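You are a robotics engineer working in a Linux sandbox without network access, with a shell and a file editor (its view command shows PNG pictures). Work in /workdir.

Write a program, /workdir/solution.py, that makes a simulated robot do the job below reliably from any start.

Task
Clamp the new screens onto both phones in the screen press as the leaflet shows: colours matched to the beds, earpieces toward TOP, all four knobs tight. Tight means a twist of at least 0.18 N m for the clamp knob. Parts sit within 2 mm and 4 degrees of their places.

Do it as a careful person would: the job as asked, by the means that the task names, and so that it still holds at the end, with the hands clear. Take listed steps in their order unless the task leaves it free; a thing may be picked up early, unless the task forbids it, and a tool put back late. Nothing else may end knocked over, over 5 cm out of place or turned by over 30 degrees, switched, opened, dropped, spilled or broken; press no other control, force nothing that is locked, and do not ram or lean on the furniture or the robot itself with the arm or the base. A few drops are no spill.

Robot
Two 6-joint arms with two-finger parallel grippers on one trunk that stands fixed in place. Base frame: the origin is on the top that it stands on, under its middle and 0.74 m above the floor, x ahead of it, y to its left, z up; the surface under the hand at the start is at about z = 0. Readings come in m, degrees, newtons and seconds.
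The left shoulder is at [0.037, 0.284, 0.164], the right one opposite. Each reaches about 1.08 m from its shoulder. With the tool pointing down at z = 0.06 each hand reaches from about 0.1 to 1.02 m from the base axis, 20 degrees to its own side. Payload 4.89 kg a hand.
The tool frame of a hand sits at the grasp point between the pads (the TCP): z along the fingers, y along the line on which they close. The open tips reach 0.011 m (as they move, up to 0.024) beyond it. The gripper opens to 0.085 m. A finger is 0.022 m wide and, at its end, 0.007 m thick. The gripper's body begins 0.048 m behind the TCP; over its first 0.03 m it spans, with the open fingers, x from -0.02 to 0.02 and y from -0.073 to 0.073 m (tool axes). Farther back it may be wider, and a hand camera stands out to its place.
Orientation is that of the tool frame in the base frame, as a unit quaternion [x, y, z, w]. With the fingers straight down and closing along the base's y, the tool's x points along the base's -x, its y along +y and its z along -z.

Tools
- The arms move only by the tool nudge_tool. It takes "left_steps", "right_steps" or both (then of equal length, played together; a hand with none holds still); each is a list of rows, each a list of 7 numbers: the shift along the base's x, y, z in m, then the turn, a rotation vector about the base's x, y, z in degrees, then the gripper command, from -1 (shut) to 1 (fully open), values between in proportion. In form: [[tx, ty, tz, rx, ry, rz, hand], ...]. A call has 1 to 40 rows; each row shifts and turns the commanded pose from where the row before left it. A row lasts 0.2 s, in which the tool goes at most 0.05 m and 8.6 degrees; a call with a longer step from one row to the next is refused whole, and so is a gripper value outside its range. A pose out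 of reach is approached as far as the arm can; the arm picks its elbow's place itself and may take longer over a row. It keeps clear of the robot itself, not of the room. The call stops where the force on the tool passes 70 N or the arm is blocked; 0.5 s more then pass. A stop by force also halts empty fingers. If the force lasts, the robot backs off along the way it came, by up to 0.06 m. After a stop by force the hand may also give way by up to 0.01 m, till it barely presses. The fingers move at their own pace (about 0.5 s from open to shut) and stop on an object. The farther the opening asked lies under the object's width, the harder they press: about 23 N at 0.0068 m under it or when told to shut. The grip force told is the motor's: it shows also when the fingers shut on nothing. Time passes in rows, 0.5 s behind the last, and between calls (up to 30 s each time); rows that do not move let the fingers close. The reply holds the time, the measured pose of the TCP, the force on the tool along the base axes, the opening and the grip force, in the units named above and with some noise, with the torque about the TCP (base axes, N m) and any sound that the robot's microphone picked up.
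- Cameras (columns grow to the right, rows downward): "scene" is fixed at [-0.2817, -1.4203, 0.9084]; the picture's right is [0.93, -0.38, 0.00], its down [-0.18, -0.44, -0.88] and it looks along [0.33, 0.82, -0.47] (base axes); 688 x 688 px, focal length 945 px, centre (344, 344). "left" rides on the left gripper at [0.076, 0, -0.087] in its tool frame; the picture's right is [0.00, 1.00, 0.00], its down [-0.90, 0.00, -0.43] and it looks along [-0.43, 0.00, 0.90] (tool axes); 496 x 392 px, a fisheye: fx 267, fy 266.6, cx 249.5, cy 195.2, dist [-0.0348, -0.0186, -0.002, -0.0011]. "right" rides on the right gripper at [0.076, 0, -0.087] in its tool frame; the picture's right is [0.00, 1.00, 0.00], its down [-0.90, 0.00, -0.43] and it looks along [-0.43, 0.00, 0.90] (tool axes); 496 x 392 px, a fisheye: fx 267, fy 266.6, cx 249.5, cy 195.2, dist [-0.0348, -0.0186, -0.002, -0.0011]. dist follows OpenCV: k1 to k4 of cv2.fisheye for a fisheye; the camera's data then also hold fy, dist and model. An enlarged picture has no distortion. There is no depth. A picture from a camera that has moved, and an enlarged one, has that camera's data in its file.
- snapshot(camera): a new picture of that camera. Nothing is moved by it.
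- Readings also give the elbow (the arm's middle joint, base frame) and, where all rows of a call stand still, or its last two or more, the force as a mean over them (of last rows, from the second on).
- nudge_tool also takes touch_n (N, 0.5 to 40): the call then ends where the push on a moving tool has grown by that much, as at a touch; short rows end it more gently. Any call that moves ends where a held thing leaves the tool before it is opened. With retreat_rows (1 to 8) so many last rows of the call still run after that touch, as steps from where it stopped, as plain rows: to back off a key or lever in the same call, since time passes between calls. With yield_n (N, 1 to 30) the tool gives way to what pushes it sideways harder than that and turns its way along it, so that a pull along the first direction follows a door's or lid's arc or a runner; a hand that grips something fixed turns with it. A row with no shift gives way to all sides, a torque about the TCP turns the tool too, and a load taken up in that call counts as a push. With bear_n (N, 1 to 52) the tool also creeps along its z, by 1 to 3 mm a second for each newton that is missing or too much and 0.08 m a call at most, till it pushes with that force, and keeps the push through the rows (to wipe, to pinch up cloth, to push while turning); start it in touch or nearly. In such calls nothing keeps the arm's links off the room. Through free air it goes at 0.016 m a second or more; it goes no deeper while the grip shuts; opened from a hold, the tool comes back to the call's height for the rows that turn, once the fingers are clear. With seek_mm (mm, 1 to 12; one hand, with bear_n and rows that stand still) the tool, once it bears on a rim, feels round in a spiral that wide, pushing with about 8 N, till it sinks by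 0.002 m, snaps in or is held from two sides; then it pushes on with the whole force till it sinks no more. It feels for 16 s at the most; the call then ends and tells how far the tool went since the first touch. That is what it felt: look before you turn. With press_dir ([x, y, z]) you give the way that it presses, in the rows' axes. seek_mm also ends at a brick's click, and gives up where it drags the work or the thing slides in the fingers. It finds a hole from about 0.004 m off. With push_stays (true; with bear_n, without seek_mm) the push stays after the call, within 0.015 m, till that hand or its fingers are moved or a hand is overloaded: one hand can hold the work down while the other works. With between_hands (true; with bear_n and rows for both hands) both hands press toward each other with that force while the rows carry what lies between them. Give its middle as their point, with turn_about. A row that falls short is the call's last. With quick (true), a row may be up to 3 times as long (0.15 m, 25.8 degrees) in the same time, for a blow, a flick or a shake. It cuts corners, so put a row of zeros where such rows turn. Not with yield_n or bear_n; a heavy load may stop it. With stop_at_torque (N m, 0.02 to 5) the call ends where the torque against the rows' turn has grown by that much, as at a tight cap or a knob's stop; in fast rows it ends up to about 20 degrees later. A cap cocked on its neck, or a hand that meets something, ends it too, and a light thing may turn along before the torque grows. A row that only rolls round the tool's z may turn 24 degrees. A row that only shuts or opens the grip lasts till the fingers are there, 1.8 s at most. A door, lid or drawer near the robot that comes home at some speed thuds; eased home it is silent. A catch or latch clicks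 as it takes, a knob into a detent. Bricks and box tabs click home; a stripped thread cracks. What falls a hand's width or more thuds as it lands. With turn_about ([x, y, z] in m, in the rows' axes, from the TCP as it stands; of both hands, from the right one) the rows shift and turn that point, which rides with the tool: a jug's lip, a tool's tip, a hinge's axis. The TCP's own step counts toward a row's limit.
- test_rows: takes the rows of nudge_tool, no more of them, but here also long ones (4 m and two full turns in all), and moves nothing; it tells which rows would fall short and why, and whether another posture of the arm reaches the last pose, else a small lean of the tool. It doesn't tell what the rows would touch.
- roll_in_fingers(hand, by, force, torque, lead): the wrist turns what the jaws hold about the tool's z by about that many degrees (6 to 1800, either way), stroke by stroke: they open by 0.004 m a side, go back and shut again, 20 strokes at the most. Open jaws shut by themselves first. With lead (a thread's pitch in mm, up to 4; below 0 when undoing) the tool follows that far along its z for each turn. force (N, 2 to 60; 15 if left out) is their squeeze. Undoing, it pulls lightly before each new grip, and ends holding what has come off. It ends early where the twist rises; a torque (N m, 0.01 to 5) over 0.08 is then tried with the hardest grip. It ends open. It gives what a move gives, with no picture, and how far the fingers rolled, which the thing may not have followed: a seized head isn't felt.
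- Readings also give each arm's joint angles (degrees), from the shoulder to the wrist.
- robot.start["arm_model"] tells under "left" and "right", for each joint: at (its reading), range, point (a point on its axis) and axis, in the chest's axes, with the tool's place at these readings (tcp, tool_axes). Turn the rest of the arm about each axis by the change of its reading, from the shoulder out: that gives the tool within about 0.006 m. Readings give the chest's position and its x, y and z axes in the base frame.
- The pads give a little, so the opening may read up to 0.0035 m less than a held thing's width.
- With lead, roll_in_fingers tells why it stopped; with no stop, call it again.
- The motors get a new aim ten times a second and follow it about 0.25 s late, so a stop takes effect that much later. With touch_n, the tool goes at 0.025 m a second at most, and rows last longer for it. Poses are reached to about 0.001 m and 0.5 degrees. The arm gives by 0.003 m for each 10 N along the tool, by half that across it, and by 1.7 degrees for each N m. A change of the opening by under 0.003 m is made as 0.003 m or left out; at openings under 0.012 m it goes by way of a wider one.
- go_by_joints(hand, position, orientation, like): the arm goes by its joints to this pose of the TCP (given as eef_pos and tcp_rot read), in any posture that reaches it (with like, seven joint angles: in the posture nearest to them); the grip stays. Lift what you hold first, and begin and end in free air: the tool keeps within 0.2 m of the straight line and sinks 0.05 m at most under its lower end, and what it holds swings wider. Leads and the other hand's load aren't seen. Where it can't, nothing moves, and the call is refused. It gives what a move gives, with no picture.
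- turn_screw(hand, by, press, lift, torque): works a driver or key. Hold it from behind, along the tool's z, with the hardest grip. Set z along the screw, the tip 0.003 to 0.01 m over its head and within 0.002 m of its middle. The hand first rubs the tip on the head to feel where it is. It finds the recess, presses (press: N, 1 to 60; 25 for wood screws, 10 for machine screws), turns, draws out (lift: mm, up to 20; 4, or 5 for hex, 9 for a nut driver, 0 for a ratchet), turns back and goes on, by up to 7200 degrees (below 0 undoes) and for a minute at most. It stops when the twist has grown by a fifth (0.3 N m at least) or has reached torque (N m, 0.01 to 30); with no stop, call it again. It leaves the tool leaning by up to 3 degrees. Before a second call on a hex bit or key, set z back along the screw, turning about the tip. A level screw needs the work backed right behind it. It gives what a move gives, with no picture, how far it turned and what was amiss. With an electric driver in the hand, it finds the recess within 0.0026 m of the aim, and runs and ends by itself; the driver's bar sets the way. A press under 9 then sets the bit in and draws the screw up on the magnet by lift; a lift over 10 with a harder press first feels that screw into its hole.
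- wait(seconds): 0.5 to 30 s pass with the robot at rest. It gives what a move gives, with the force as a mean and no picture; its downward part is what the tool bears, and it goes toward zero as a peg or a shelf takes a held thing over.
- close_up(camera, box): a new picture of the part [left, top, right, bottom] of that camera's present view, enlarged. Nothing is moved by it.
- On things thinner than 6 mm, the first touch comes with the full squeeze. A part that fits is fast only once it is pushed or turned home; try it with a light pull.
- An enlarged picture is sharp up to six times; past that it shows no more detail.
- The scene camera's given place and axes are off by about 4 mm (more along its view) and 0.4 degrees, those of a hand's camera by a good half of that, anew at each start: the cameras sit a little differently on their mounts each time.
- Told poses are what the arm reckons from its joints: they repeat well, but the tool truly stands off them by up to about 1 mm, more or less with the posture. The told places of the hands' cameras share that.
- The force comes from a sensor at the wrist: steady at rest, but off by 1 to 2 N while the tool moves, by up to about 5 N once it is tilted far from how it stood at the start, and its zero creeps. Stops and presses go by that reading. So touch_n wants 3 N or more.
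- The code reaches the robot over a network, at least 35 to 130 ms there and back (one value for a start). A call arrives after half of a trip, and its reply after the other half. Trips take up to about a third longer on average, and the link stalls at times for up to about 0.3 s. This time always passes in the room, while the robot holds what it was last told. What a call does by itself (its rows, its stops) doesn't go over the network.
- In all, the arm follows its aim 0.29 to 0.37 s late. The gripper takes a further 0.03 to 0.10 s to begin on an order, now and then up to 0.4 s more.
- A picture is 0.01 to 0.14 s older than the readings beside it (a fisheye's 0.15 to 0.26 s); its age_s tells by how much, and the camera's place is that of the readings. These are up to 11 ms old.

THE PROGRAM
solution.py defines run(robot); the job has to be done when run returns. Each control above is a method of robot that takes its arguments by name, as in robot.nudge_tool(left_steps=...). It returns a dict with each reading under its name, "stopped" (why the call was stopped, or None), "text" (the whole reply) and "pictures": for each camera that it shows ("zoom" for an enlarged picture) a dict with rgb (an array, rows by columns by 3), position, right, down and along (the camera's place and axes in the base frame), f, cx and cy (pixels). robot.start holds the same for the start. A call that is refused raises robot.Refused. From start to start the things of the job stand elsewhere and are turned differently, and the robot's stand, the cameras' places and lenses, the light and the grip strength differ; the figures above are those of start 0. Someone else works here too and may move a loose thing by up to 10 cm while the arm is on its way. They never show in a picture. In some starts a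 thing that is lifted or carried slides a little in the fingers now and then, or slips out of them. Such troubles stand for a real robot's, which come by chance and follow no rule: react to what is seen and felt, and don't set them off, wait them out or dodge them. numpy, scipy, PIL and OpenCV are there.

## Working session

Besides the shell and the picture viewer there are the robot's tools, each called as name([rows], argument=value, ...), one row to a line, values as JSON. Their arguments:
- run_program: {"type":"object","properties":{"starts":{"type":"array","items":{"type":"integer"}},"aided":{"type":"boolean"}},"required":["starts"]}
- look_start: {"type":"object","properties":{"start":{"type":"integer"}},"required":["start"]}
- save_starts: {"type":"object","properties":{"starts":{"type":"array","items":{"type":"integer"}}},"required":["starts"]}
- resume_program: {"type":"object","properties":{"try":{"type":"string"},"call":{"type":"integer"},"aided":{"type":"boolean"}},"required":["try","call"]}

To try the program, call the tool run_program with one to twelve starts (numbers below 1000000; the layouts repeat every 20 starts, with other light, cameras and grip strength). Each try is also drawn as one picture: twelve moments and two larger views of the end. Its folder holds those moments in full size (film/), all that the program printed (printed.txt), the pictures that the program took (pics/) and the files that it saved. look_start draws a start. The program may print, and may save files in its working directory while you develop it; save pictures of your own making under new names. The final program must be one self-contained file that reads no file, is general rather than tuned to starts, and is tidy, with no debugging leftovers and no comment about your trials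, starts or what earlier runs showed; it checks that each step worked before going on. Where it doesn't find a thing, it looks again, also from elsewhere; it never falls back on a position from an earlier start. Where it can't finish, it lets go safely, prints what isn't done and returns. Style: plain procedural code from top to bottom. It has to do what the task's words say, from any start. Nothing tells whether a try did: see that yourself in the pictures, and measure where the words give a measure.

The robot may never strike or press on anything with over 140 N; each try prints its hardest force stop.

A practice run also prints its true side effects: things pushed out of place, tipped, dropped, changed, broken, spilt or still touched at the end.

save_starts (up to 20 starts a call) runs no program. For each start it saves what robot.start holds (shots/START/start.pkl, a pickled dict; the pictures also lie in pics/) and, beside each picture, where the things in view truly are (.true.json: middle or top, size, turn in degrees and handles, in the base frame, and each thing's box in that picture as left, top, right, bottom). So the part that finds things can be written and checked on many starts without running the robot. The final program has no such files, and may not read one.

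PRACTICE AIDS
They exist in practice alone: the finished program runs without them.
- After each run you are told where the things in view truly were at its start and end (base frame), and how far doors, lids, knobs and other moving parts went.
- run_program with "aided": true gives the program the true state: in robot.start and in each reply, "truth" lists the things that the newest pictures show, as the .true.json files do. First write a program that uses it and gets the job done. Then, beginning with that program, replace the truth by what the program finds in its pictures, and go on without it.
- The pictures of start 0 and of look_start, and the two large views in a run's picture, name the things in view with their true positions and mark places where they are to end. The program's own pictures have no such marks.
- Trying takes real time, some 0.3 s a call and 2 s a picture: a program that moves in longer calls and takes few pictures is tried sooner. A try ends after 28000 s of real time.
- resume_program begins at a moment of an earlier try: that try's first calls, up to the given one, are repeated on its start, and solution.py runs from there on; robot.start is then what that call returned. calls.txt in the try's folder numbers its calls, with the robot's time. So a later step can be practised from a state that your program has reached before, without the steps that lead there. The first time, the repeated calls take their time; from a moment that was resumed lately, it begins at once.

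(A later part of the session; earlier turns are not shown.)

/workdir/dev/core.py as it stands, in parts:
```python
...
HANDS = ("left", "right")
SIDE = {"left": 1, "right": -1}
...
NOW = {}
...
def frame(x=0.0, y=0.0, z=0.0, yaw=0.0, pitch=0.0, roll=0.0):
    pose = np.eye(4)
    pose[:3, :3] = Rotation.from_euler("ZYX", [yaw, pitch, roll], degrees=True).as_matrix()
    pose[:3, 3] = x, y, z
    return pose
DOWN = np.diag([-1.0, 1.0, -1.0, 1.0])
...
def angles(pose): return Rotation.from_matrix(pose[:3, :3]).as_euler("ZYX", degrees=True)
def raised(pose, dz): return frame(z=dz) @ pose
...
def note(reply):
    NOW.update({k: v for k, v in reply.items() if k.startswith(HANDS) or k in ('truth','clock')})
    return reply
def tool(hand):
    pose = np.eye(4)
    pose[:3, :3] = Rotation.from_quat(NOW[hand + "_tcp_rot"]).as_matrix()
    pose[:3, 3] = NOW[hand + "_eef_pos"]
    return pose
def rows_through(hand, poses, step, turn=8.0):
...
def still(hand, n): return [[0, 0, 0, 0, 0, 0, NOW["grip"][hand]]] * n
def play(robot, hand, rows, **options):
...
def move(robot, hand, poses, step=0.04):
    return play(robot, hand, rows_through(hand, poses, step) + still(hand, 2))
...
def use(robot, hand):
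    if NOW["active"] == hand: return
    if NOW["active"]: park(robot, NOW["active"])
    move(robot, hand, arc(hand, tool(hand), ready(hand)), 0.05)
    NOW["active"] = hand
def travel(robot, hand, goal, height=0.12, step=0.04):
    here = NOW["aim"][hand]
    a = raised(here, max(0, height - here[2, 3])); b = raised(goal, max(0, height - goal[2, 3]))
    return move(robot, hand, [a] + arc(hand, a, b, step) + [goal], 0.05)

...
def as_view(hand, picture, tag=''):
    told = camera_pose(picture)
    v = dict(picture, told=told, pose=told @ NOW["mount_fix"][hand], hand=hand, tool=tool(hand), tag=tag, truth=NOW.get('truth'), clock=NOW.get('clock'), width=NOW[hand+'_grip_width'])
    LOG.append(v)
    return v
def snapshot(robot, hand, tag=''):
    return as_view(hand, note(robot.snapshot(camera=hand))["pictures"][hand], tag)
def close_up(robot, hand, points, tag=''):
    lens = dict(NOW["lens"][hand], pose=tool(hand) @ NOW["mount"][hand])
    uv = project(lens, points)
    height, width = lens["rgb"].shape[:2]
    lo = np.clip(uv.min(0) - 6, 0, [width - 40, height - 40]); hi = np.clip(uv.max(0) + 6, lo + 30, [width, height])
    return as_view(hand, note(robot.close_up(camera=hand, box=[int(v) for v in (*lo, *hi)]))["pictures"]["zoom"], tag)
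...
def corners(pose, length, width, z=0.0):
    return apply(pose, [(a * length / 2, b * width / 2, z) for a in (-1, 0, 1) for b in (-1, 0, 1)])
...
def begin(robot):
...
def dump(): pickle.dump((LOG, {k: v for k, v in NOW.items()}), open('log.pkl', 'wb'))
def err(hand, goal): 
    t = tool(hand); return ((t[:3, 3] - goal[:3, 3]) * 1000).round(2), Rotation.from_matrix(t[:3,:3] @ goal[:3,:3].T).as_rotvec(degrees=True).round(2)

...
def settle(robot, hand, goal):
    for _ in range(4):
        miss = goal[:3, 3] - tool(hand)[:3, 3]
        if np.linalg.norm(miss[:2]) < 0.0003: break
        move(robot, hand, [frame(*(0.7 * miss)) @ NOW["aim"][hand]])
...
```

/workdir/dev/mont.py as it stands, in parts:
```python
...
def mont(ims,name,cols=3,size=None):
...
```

resume_program(try="007_start1", call=210, aided=true)

```text
start 1: the program ran to its end; ended at 452 s after 38 calls; force stops 0; side effects: sp knob black1 is still touched; picture: runs/011_start1/film.png
truly, at the start (base frame, m): white phone body middle [0.209, 0.283, 0.015], turned -83.0 degrees; white phone screen middle [0.198, 0.37, 0.012], turned -83.0 degrees; rubber pad middle [0.364, 0.303, 0.013], turned -83.0 degrees; pressure plate middle [0.352, 0.391, 0.014], turned -83.0 degrees; clamp bar middle [0.236, 0.556, 0.005], turned -152.0 degrees; black phone body middle [0.271, -0.047, 0.015], turned -84.0 degrees; black phone screen middle [0.281, -0.135, 0.012], turned -84.0 degrees; rubber pad middle [0.426, -0.03, 0.013], turned -84.0 degrees; pressure plate middle [0.436, -0.117, 0.014], turned -84.0 degrees; clamp bar middle [0.539, -0.34, 0.005], turned -46.0 degrees; clamp knob middle [0.32, 0.578, 0.01], turned -170.0 degrees; clamp knob middle [0.486, 0.459, 0.01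], turned -92.0 degrees; clamp knob middle [0.23, -0.235, 0.01], turned -95.0 degrees; clamp knob middle [0.402, -0.372, 0.01], turned 55.0 degrees; press leaflet middle [0.639, 0.177, 0.133], turned -88.0 degrees; ribbed screen rest middle [0.281, 0.337, 0.006], turned -83.0 degrees
truly, at the end (base frame, m): white phone body middle [0.367, 0.181, 0.02], turned -90.0 degrees; white phone screen middle [0.198, 0.37, 0.012], turned -83.0 degrees; rubber pad middle [0.368, 0.181, 0.026], turned -90.0 degrees; pressure plate middle [0.368, 0.181, 0.031], turned -90.0 degrees; clamp bar middle [0.236, 0.556, 0.005], turned -152.0 degrees; black phone body middle [0.368, 0.089, 0.02], turned -90.0 degrees; black phone screen middle [0.368, 0.089, 0.025], turned -90.0 degrees; rubber pad middle [0.368, 0.089, 0.028], turned -90.0 degrees; pressure plate middle [0.368, 0.089, 0.033], turned -90.0 degrees; clamp bar middle [0.36, 0.014, 0.007], turned 96.0 degrees; clamp knob middle [0.32, 0.578, 0.01], turned -170.0 degrees; clamp knob middle [0.486, 0.459, 0.01], turned -92.0 degrees; clamp knob middle [0.23, -0.235, 0.01], turned -95.0 degrees; clamp knob middle [0.285, 0.086, 0.072], turned 55.0 degrees; ribbed screen rest middle [0.354, -0.082, 0.006], turned -84.0 degrees; ribbed screen rest middle [0.281, 0.337, 0.006], turned -83.0 degrees
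bar [539.35, -342.04, 4.45, 44.63, -3.44, -0.02] 1.0
STOPPED stopped in row 5 (right hand): the force on the tool changed by as much as was asked; the commanded pose now lies on the row's line, as far along as the tool got
grip 0.0161 21.5 [-1.9, 0.8, 4.5]
lift 0.0161 22.0 [-0.2, 0.0, -1.3] [-0.01, -0.05, -0.01]
STOPPED stopped in row 7 (right hand): the force on the tool changed by as much as was asked; the commanded pose now lies on the row's line, as far along as the tool got
down (array([1.800e-01, 2.000e-02, 2.387e+01]), array([-0.14, -0.41,  0.09])) [-0.3, -0.9, 2.8] [0.05, 0.19, 0.02]
grip 0.0281 21.3 [-0.2, -0.6, 0.5]
STOPPED stopped in row 11 (right hand): the force on the tool changed by as much as was asked; the commanded pose now lies on the row's line, as far along as the tool got
down (array([-0.1 , -0.17,  0.12]), array([ 0.11,  0.46, -0.43])) [0.0, -0.1, 1.5] [0.03, -0.01, 0.0]
```

```bash
cd /workdir; python3 -c "
import pickle,sys
sys.path.insert(0,'dev'); from mont import mont
L,N=pickle.load(open('runs/011_start1/log.pkl','rb'))
print([v['tag'] for v in L])
mont([v['rgb'] for v in L],'a',5,380)
"
```

```text
['barhover', 'barend', 'barheld', 'barheld2', 'barheld2end', 'barheld3end', 'bardown', 'placed', 'knobhover', 'knobside', 'knobtop', 'knobheld', 'knobover', 'knobon']
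```

View /workdir/pics/a.png

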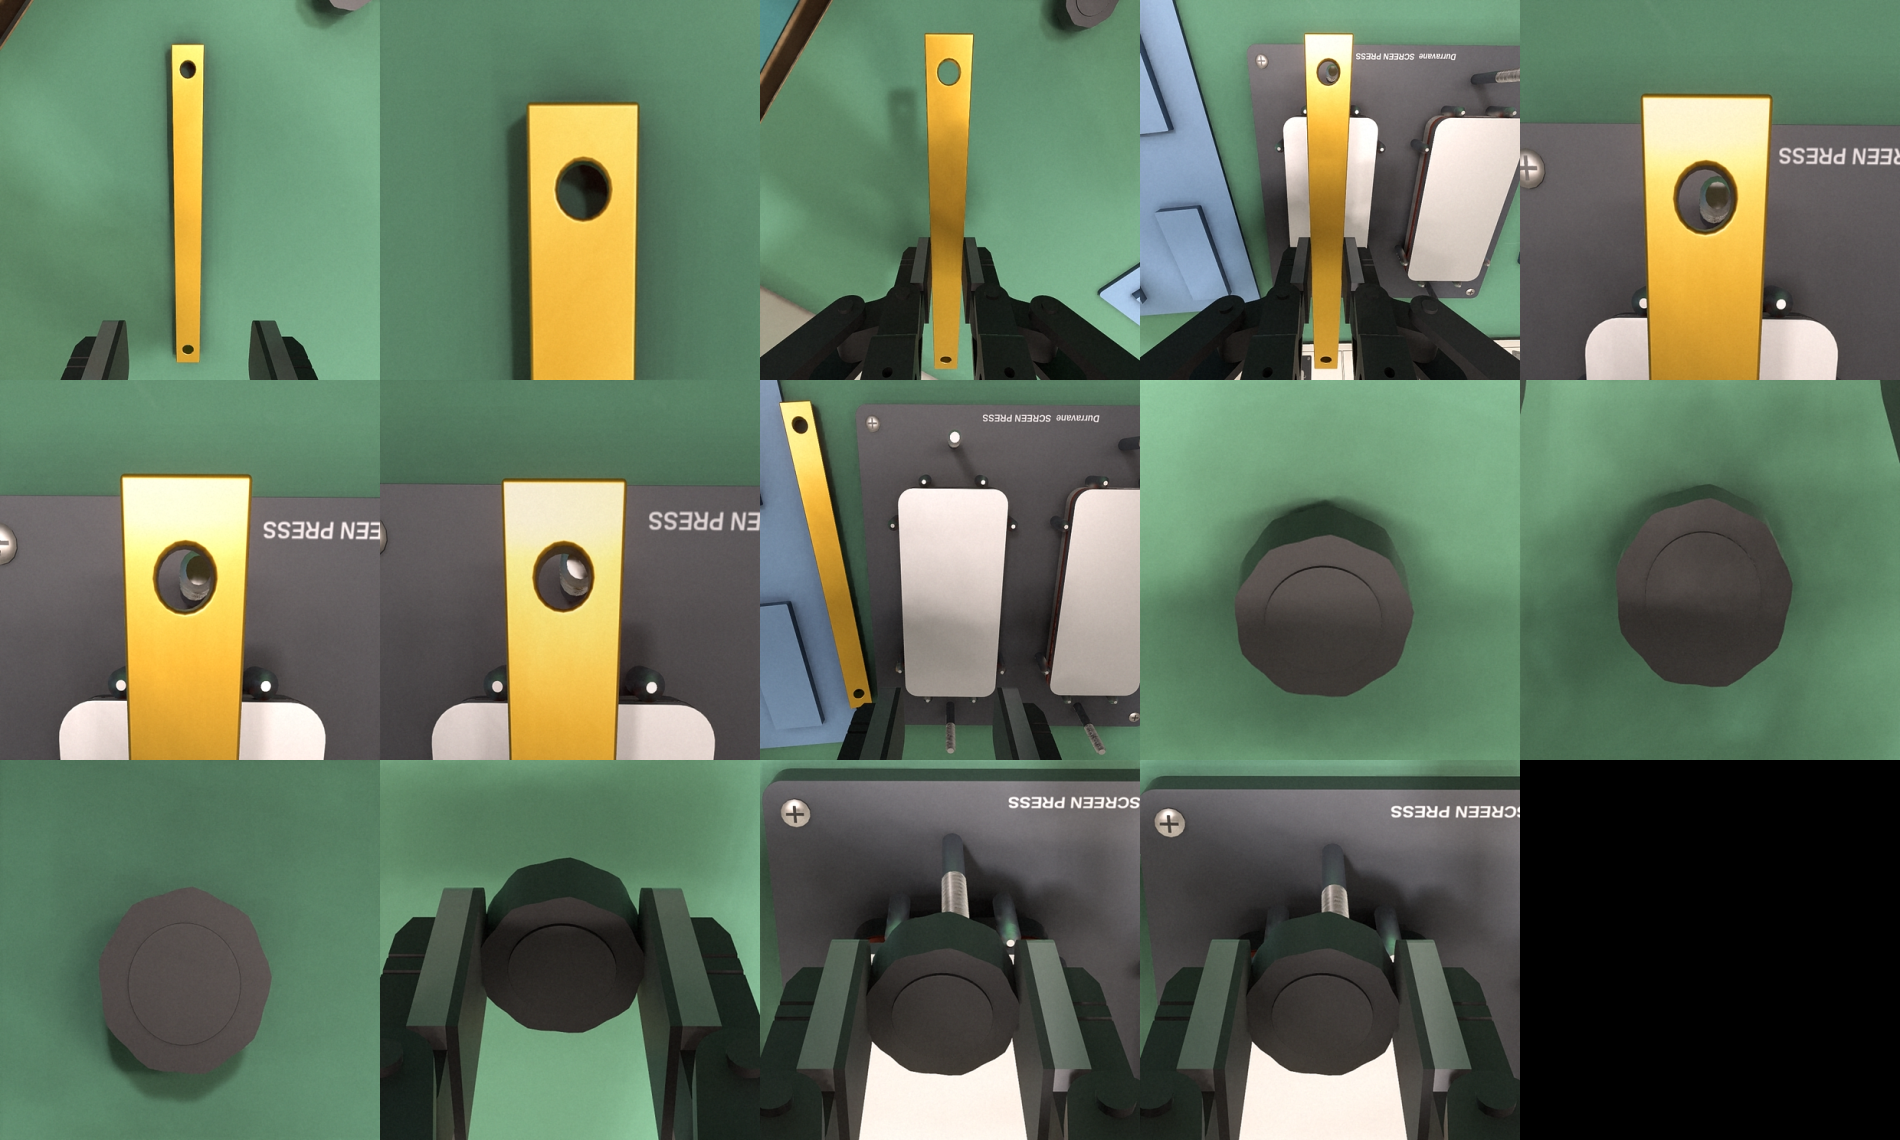

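```bash
cd /workdir; tail -4 runs/011_start1/calls.txt; cat dev/core.py > solution.py; cat >> solution.py <<'E'
def resume(robot):
    _,N=pickle.load(open('/workdir/runs/011_start1/log.pkl','rb'))
    NOW.update(N); note(robot.start)
    NOW['aim']={h:tool(h) for h in HANDS}
def st(r,h='right'):
    print('  z',(tool(h)[:3,3]*1000).round(1),angles(tool(h)@DOWN).round(1),r[h+'_grip_width'],r[h+'_grip_force'],r[h+'_ft_force'],r[h+'_ft_torque'],r['stopped'],r['clock'])
    print('  ',{k:v for k,v in r.items() if not k.startswith(HANDS) and k not in('text','truth','pictures','stopped','clock','chest position','chest axes')})
    for t in r.get('truth',[]):
        if 'knob' in t['name'] and abs(t['centre'][1]-0.09)<0.03: print('   ',t)
def run(robot):
    resume(robot)
    h='right'
    move(robot,h,[raised(tool(h),0.005)],0.01)
    g=frame(0,0.0027)@tool(h)
    move(robot,h,[g],0.01); settle(robot,h,g)
    r=play(robot,h,rows_through(h,[raised(NOW['aim'][h],-0.015)],0.001),touch_n=4); st(r)
    v=close_up(robot,h,corners(tool(h),0.06,0.06,0.025),'knobon')
    r=play(robot,h,still(h,3),bear_n=8); st(r); print(r['text'])
    for i in range(6):
        r=play(robot,h,[[0,0,0,0,0,-15,-1]]*2+still(h,2),bear_n=6); st(r)
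    v=close_up(robot,h,corners(tool(h),0.06,0.06,0.025),'knobon')
    for i in range(3):
        r=note(robot.roll_in_fingers(hand=h,by=360,force=15,torque=0.25,lead=1.0)); st(r); print(r['text'])
        v=close_up(robot,h,corners(tool(h),0.06,0.06,0.025),'knobon'); print([t for t in NOW['truth'] if 'knob' in t['name']])
    dump()
E
```

```text
245 448.7 s nudge_tool
246 448.8 s close_up
247 451.6 s nudge_tool
248 451.7 s close_up
```

resume_program(try="011_start1", call=248, aided=true)

```text
start 1: the program ran to its end; ended at 568 s after 22 calls; force stops 0; side effects: none; picture: runs/012_start1/film.png
truly, at the start (base frame, m): white phone body middle [0.209, 0.283, 0.015], turned -83.0 degrees; white phone screen middle [0.198, 0.37, 0.012], turned -83.0 degrees; rubber pad middle [0.364, 0.303, 0.013], turned -83.0 degrees; pressure plate middle [0.352, 0.391, 0.014], turned -83.0 degrees; clamp bar middle [0.236, 0.556, 0.005], turned -152.0 degrees; black phone body middle [0.271, -0.047, 0.015], turned -84.0 degrees; black phone screen middle [0.281, -0.135, 0.012], turned -84.0 degrees; rubber pad middle [0.426, -0.03, 0.013], turned -84.0 degrees; pressure plate middle [0.436, -0.117, 0.014], turned -84.0 degrees; clamp bar middle [0.539, -0.34, 0.005], turned -46.0 degrees; clamp knob middle [0.32, 0.578, 0.01], turned -170.0 degrees; clamp knob middle [0.486, 0.459, 0.01], turned -92.0 degrees; clamp knob middle [0.23, -0.235, 0.01], turned -95.0 degrees; clamp knob middle [0.402, -0.372, 0.01], turned 55.0 degrees; press leaflet middle [0.639, 0.177, 0.133], turned -88.0 degrees; ribbed screen rest middle [0.281, 0.337, 0.006], turned -83.0 degrees
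truly, at the end (base frame, m): white phone body middle [0.367, 0.181, 0.02], turned -90.0 degrees; white phone screen middle [0.198, 0.37, 0.012], turned -83.0 degrees; rubber pad middle [0.368, 0.181, 0.026], turned -90.0 degrees; pressure plate middle [0.368, 0.181, 0.031], turned -90.0 degrees; clamp bar middle [0.236, 0.556, 0.005], turned -152.0 degrees; black phone body middle [0.368, 0.089, 0.02], turned -90.0 degrees; black phone screen middle [0.368, 0.089, 0.025], turned -90.0 degrees; rubber pad middle [0.368, 0.089, 0.028], turned -90.0 degrees; pressure plate middle [0.368, 0.089, 0.033], turned -90.0 degrees; clamp bar middle [0.36, 0.014, 0.007], turned 96.0 degrees; clamp knob middle [0.32, 0.578, 0.01], turned -170.0 degrees; clamp knob middle [0.486, 0.459, 0.01], turned -92.0 degrees; clamp knob middle [0.23, -0.235, 0.01], turned -95.0 degrees; clamp knob middle [0.284, 0.089, 0.059], turned -77.0 degrees; ribbed screen rest middle [0.354, -0.082, 0.006], turned -84.0 degrees; ribbed screen rest middle [0.281, 0.337, 0.006], turned -83.0 degrees
grip_width: 0.0415
right_grip_force: 0.1
right_joint angles: [52.1, 17.6, 0.0, 110.8, 129.2, 89.5, -4.8]
right_elbow: [0.134, -0.3139, 0.5689]
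chest position: [-0.0, 0.0001, 0.164]
chest axes: [[1.0, 0.0, 0.0], [0.0, 1.0, 0.0], [0.0, 0.0, 1.0]]
fingers rolled: 360.0
strokes: 4
[{'name': 'clamp knob', 'centre': [0.32, 0.578, 0.01], 'size': [0.028, 0.028, 0.02], 'yaw': -170.0, 'tilt': 0, 'foot_top_z': [0.0, 0.021]}, {'name': 'clamp knob', 'centre': [0.486, 0.459, 0.01], 'size': [0.028, 0.028, 0.02], 'yaw': -92.0, 'tilt': 0, 'foot_top_z': [0.0, 0.021]}, {'name': 'clamp knob', 'centre': [0.23, -0.235, 0.01], 'size': [0.028, 0.028, 0.02], 'yaw': -95.0, 'tilt': 0, 'foot_top_z': [0.0, 0.021]}, {'name': 'clamp knob', 'centre': [0.284, 0.089, 0.06], 'size': [0.028, 0.028, 0.02], 'yaw': -74.0, 'tilt': 0, 'foot_top_z': [0.05, 0.071]}]
  z [284.1  88.7  84.2] [56.9 -1.2  0.5] 0.0415 0.2 [-0.2, 0.1, 0.3] [-0.02, -0.03, 0.0] None 568.3
   {'fingers rolled': 360.0, 'strokes': 4}
    {'name': 'clamp knob', 'centre': [0.284, 0.089, 0.059], 'size': [0.028, 0.028, 0.02], 'yaw': -77.0, 'tilt': 0, 'foot_top_z': [0.049, 0.07]}
clock: 568.3
left_eef_pos: [0.0793, 0.1196, 0.6998]
left_tcp_rot: [0.499, 0.866, -0.003, 0.001]
left_ft_force: [0.8, -0.4, 0.6]
left_mean force: [0.68, -0.53, 0.59]
left_ft_torque: [0.07, 0.11, -0.01]
left_grip_width: 0.0665
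left_grip_force: 0.1
left_joint angles: [59.8, -0.5, 0.0, 26.5, 26.3, 89.8, -0.1]
left_elbow: [0.0519, 0.4201, 0.589]
right_eef_pos: [0.2841, 0.0887, 0.0842]
right_tcp_rot: [-0.476, 0.879, 0.009, 0.007]
right_ft_force: [-0.2, 0.1, 0.3]
right_mean force: [-0.2, 0.15, 0.29]
right_ft_torque: [-0.02, -0.03, 0.0]
right_grip_width: 0.0415
right_grip_force: 0.2
right_joint angles: [52.0, 17.5, 0.0, 111.2, 129.9, 89.4, -4.9]
right_elbow: [0.133, -0.3151, 0.569]
chest position: [-0.0, 0.0001, 0.164]
chest axes: [[1.0, 0.0, 0.0], [0.0, 1.0, 0.0], [0.0, 0.0, 1.0]]
fingers rolled: 360.0
strokes: 4
[{'name': 'clamp knob', 'centre': [0.32, 0.578, 0.01], 'size': [0.028, 0.028, 0.02], 'yaw': -170.0, 'tilt': 0, 'foot_top_z': [0.0, 0.021]}, {'name': 'clamp knob', 'centre': [0.486, 0.459, 0.01], 'size': [0.028, 0.028, 0.02], 'yaw': -92.0, 'tilt': 0, 'foot_top_z': [0.0, 0.021]}, {'name': 'clamp knob', 'centre': [0.23, -0.235, 0.01], 'size': [0.028, 0.028, 0.02], 'yaw': -95.0, 'tilt': 0, 'foot_top_z': [0.0, 0.021]}, {'name': 'clamp knob', 'centre': [0.284, 0.089, 0.059], 'size': [0.028, 0.028, 0.02], 'yaw': -77.0, 'tilt': 0, 'foot_top_z': [0.049, 0.07]}]
```

```bash
cd /workdir; grep -E "^  |STOPPED" runs/012_start1/printed.txt | cut -c1-260; cat runs/012_start1/calls.txt | tail -22 | tr '\n' ';'; python3 -c "
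import pickle,sys
sys.path.insert(0,'dev'); from mont import mont
L,N=pickle.load(open('runs/012_start1/log.pkl','rb'))
mont([v['rgb'] for v in L],'a',5,300)
"
```

```text
STOPPED stopped in row 9 (right hand): the force on the tool changed by as much as was asked; the commanded pose now lies on the row's line, as far along as the tool got
  z [284.9  88.6  96.6] [0.  0.9 0.1] 0.0276 21.8 [-0.9, 1.5, -0.5] [0.0, 0.02, 0.0] stopped in row 9 (right hand): the force on the tool changed by as much as was asked; the commanded pose now lies on the row's line, as far along as the tool got 461.7
   {'stopped in row 9 (right hand)': "the force on the tool changed by as much as was asked; the commanded pose now lies on the row's line, as far along as the tool got"}
    {'name': 'clamp knob', 'centre': [0.285, 0.089, 0.071], 'size': [0.028, 0.028, 0.02], 'yaw': 55.0, 'tilt': 1, 'foot_top_z': [0.061, 0.082]}
  z [284.8  89.   88.4] [0.  0.9 0.2] 0.0276 21.4 [-3.2, 3.8, 1.2] [0.01, 0.04, -0.01] None 463.2
   {}
    {'name': 'clamp knob', 'centre': [0.284, 0.089, 0.063], 'size': [0.028, 0.028, 0.02], 'yaw': 54.0, 'tilt': 0, 'foot_top_z': [0.052, 0.073]}
  z [284.8  88.8  88.3] [-29.8   1.1   0.1] 0.0276 21.2 [-5.3, 0.5, 5.9] [0.06, 0.13, 0.01] None 464.8
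   {}
    {'name': 'clamp knob', 'centre': [0.284, 0.089, 0.063], 'size': [0.028, 0.028, 0.02], 'yaw': 24.0, 'tilt': 0, 'foot_top_z': [0.052, 0.073]}
  z [284.7  88.7  88.2] [-59.6   1.2  -0.3] 0.0276 21.7 [-5.6, 1.2, 5.3] [-0.02, 0.11, 0.0] None 466.3
   {}
    {'name': 'clamp knob', 'centre': [0.284, 0.089, 0.062], 'size': [0.028, 0.028, 0.02], 'yaw': -6.0, 'tilt': 0, 'foot_top_z': [0.052, 0.073]}
  z [284.5  88.6  88.1] [-89.7   0.9  -0.4] 0.0276 21.6 [-5.2, 1.0, 5.7] [-0.01, 0.11, 0.02] None 467.9
   {}
    {'name': 'clamp knob', 'centre': [0.284, 0.089, 0.062], 'size': [0.028, 0.028, 0.02], 'yaw': -36.0, 'tilt': 0, 'foot_top_z': [0.052, 0.073]}
  z [284.3  88.7  88. ] [-119.5    0.6   -0.3] 0.0276 21.6 [-4.1, 0.3, 5.4] [0.08, 0.17, 0.04] None 469.4
   {}
    {'name': 'clamp knob', 'centre': [0.284, 0.089, 0.062], 'size': [0.028, 0.028, 0.02], 'yaw': -66.0, 'tilt': 0, 'foot_top_z': [0.052, 0.073]}
  z [284.3  88.7  87.9] [-122.9    0.6   -0.3] 0.0276 22.4 [-4.5, -0.1, 5.0] [0.05, 0.06, 0.03] None 470.4
   {}
    {'name': 'clamp knob', 'centre': [0.284, 0.089, 0.062], 'size': [0.028, 0.028, 0.02], 'yaw': -70.0, 'tilt': 0, 'foot_top_z': [0.052, 0.073]}
  z [284.3  88.7  87.9] [-122.9    0.6   -0.3] 0.0276 21.4 [-4.4, 0.2, 5.1] [0.02, 0.08, 0.01] None 471.4
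   {}
    {'name': 'clamp knob', 'centre': [0.284, 0.089, 0.062], 'size': [0.028, 0.028, 0.02], 'yaw': -70.0, 'tilt': 0, 'foot_top_z': [0.052, 0.073]}
  z [283.9  89.1  86.4] [56.7 -0.6 -0.1] 0.042 0.2 [0.0, -0.7, 0.1] [0.09, 0.01, -0.01] None 509.8
   {'fingers rolled': 360.0, 'strokes': 4}
    {'name': 'clamp knob', 'centre': [0.284, 0.089, 0.061], 'size': [0.028, 0.028, 0.02], 'yaw': -71.0, 'tilt': 0, 'foot_top_z': [0.051, 0.072]}
  z [284.3  88.9  85.2] [56.9 -0.9  0.4] 0.0415 0.1 [-0.1, -0.2, 0.1] [0.01, -0.03, -0.01] None 538.7
   {'fingers rolled': 360.0, 'strokes': 4}
    {'name': 'clamp knob', 'centre': [0.284, 0.089, 0.06], 'size': [0.028, 0.028, 0.02], 'yaw': -74.0, 'tilt': 0, 'foot_top_z': [0.05, 0.071]}
  z [284.1  88.7  84.2] [56.9 -1.2  0.5] 0.0415 0.2 [-0.2, 0.1, 0.3] [-0.02, -0.03, 0.0] None 568.3
   {'fingers rolled': 360.0, 'strokes': 4}
    {'name': 'clamp knob', 'centre': [0.284, 0.089, 0.059], 'size': [0.028, 0.028, 0.02], 'yaw': -77.0, 'tilt': 0, 'foot_top_z': [0.049, 0.07]}
249 452.4 s nudge_tool;250 453.8 s nudge_tool;251 455.2 s nudge_tool;252 456.6 s nudge_tool;253 457.9 s nudge_tool;254 459.3 s nudge_tool;255 461.7 s nudge_tool;256 461.8 s close_up;257 463.2 s nudge_tool;258 464.8 s nudge_tool;259 466.3 s nudge_tool;260 467.9 s nudge_tool;261 469.4 s nudge_tool;262 470.4 s nudge_tool;263 471.4 s nudge_tool;264 471.6 s close_up;265 509.8 s roll_in_fingers;266 509.9 s close_up;267 538.7 s roll_in_fingers;268 538.8 s close_up;269 568.3 s roll_in_fingers;270 568.4 s close_up;
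```

View /workdir/pics/a.png

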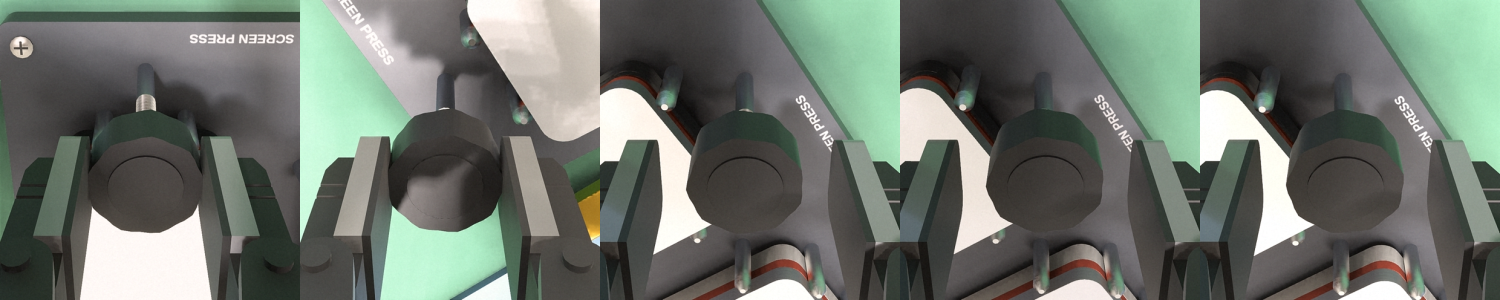

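```bash
cd /workdir; cat dev/core.py > solution.py; cat >> solution.py <<'E'
def run(robot):
    begin(robot)
    for h in HANDS:
        use(robot,h)
        s=SIDE[h]
        for x,y,yaw in ((0.35,0.30*s,90*s),(0.35,0.30*s,0),(0.35,0.25*s,-90*s),(0.32,0.1*s,-170*s)):
            r=travel(robot,h,frame(x,y,0.42,yaw)@DOWN,0.3,0.05)
            print(h,x,y,yaw,err(h,frame(x,y,0.42,yaw)@DOWN),r['stopped'])
            for box in ([40,10,290,290],[206,10,456,290]):
                as_view(h,note(robot.close_up(camera=h,box=box))['pictures']['zoom'],'survey')
        snapshot(robot,h,'snap')
    dump()
E
```

```text
(no output)
```

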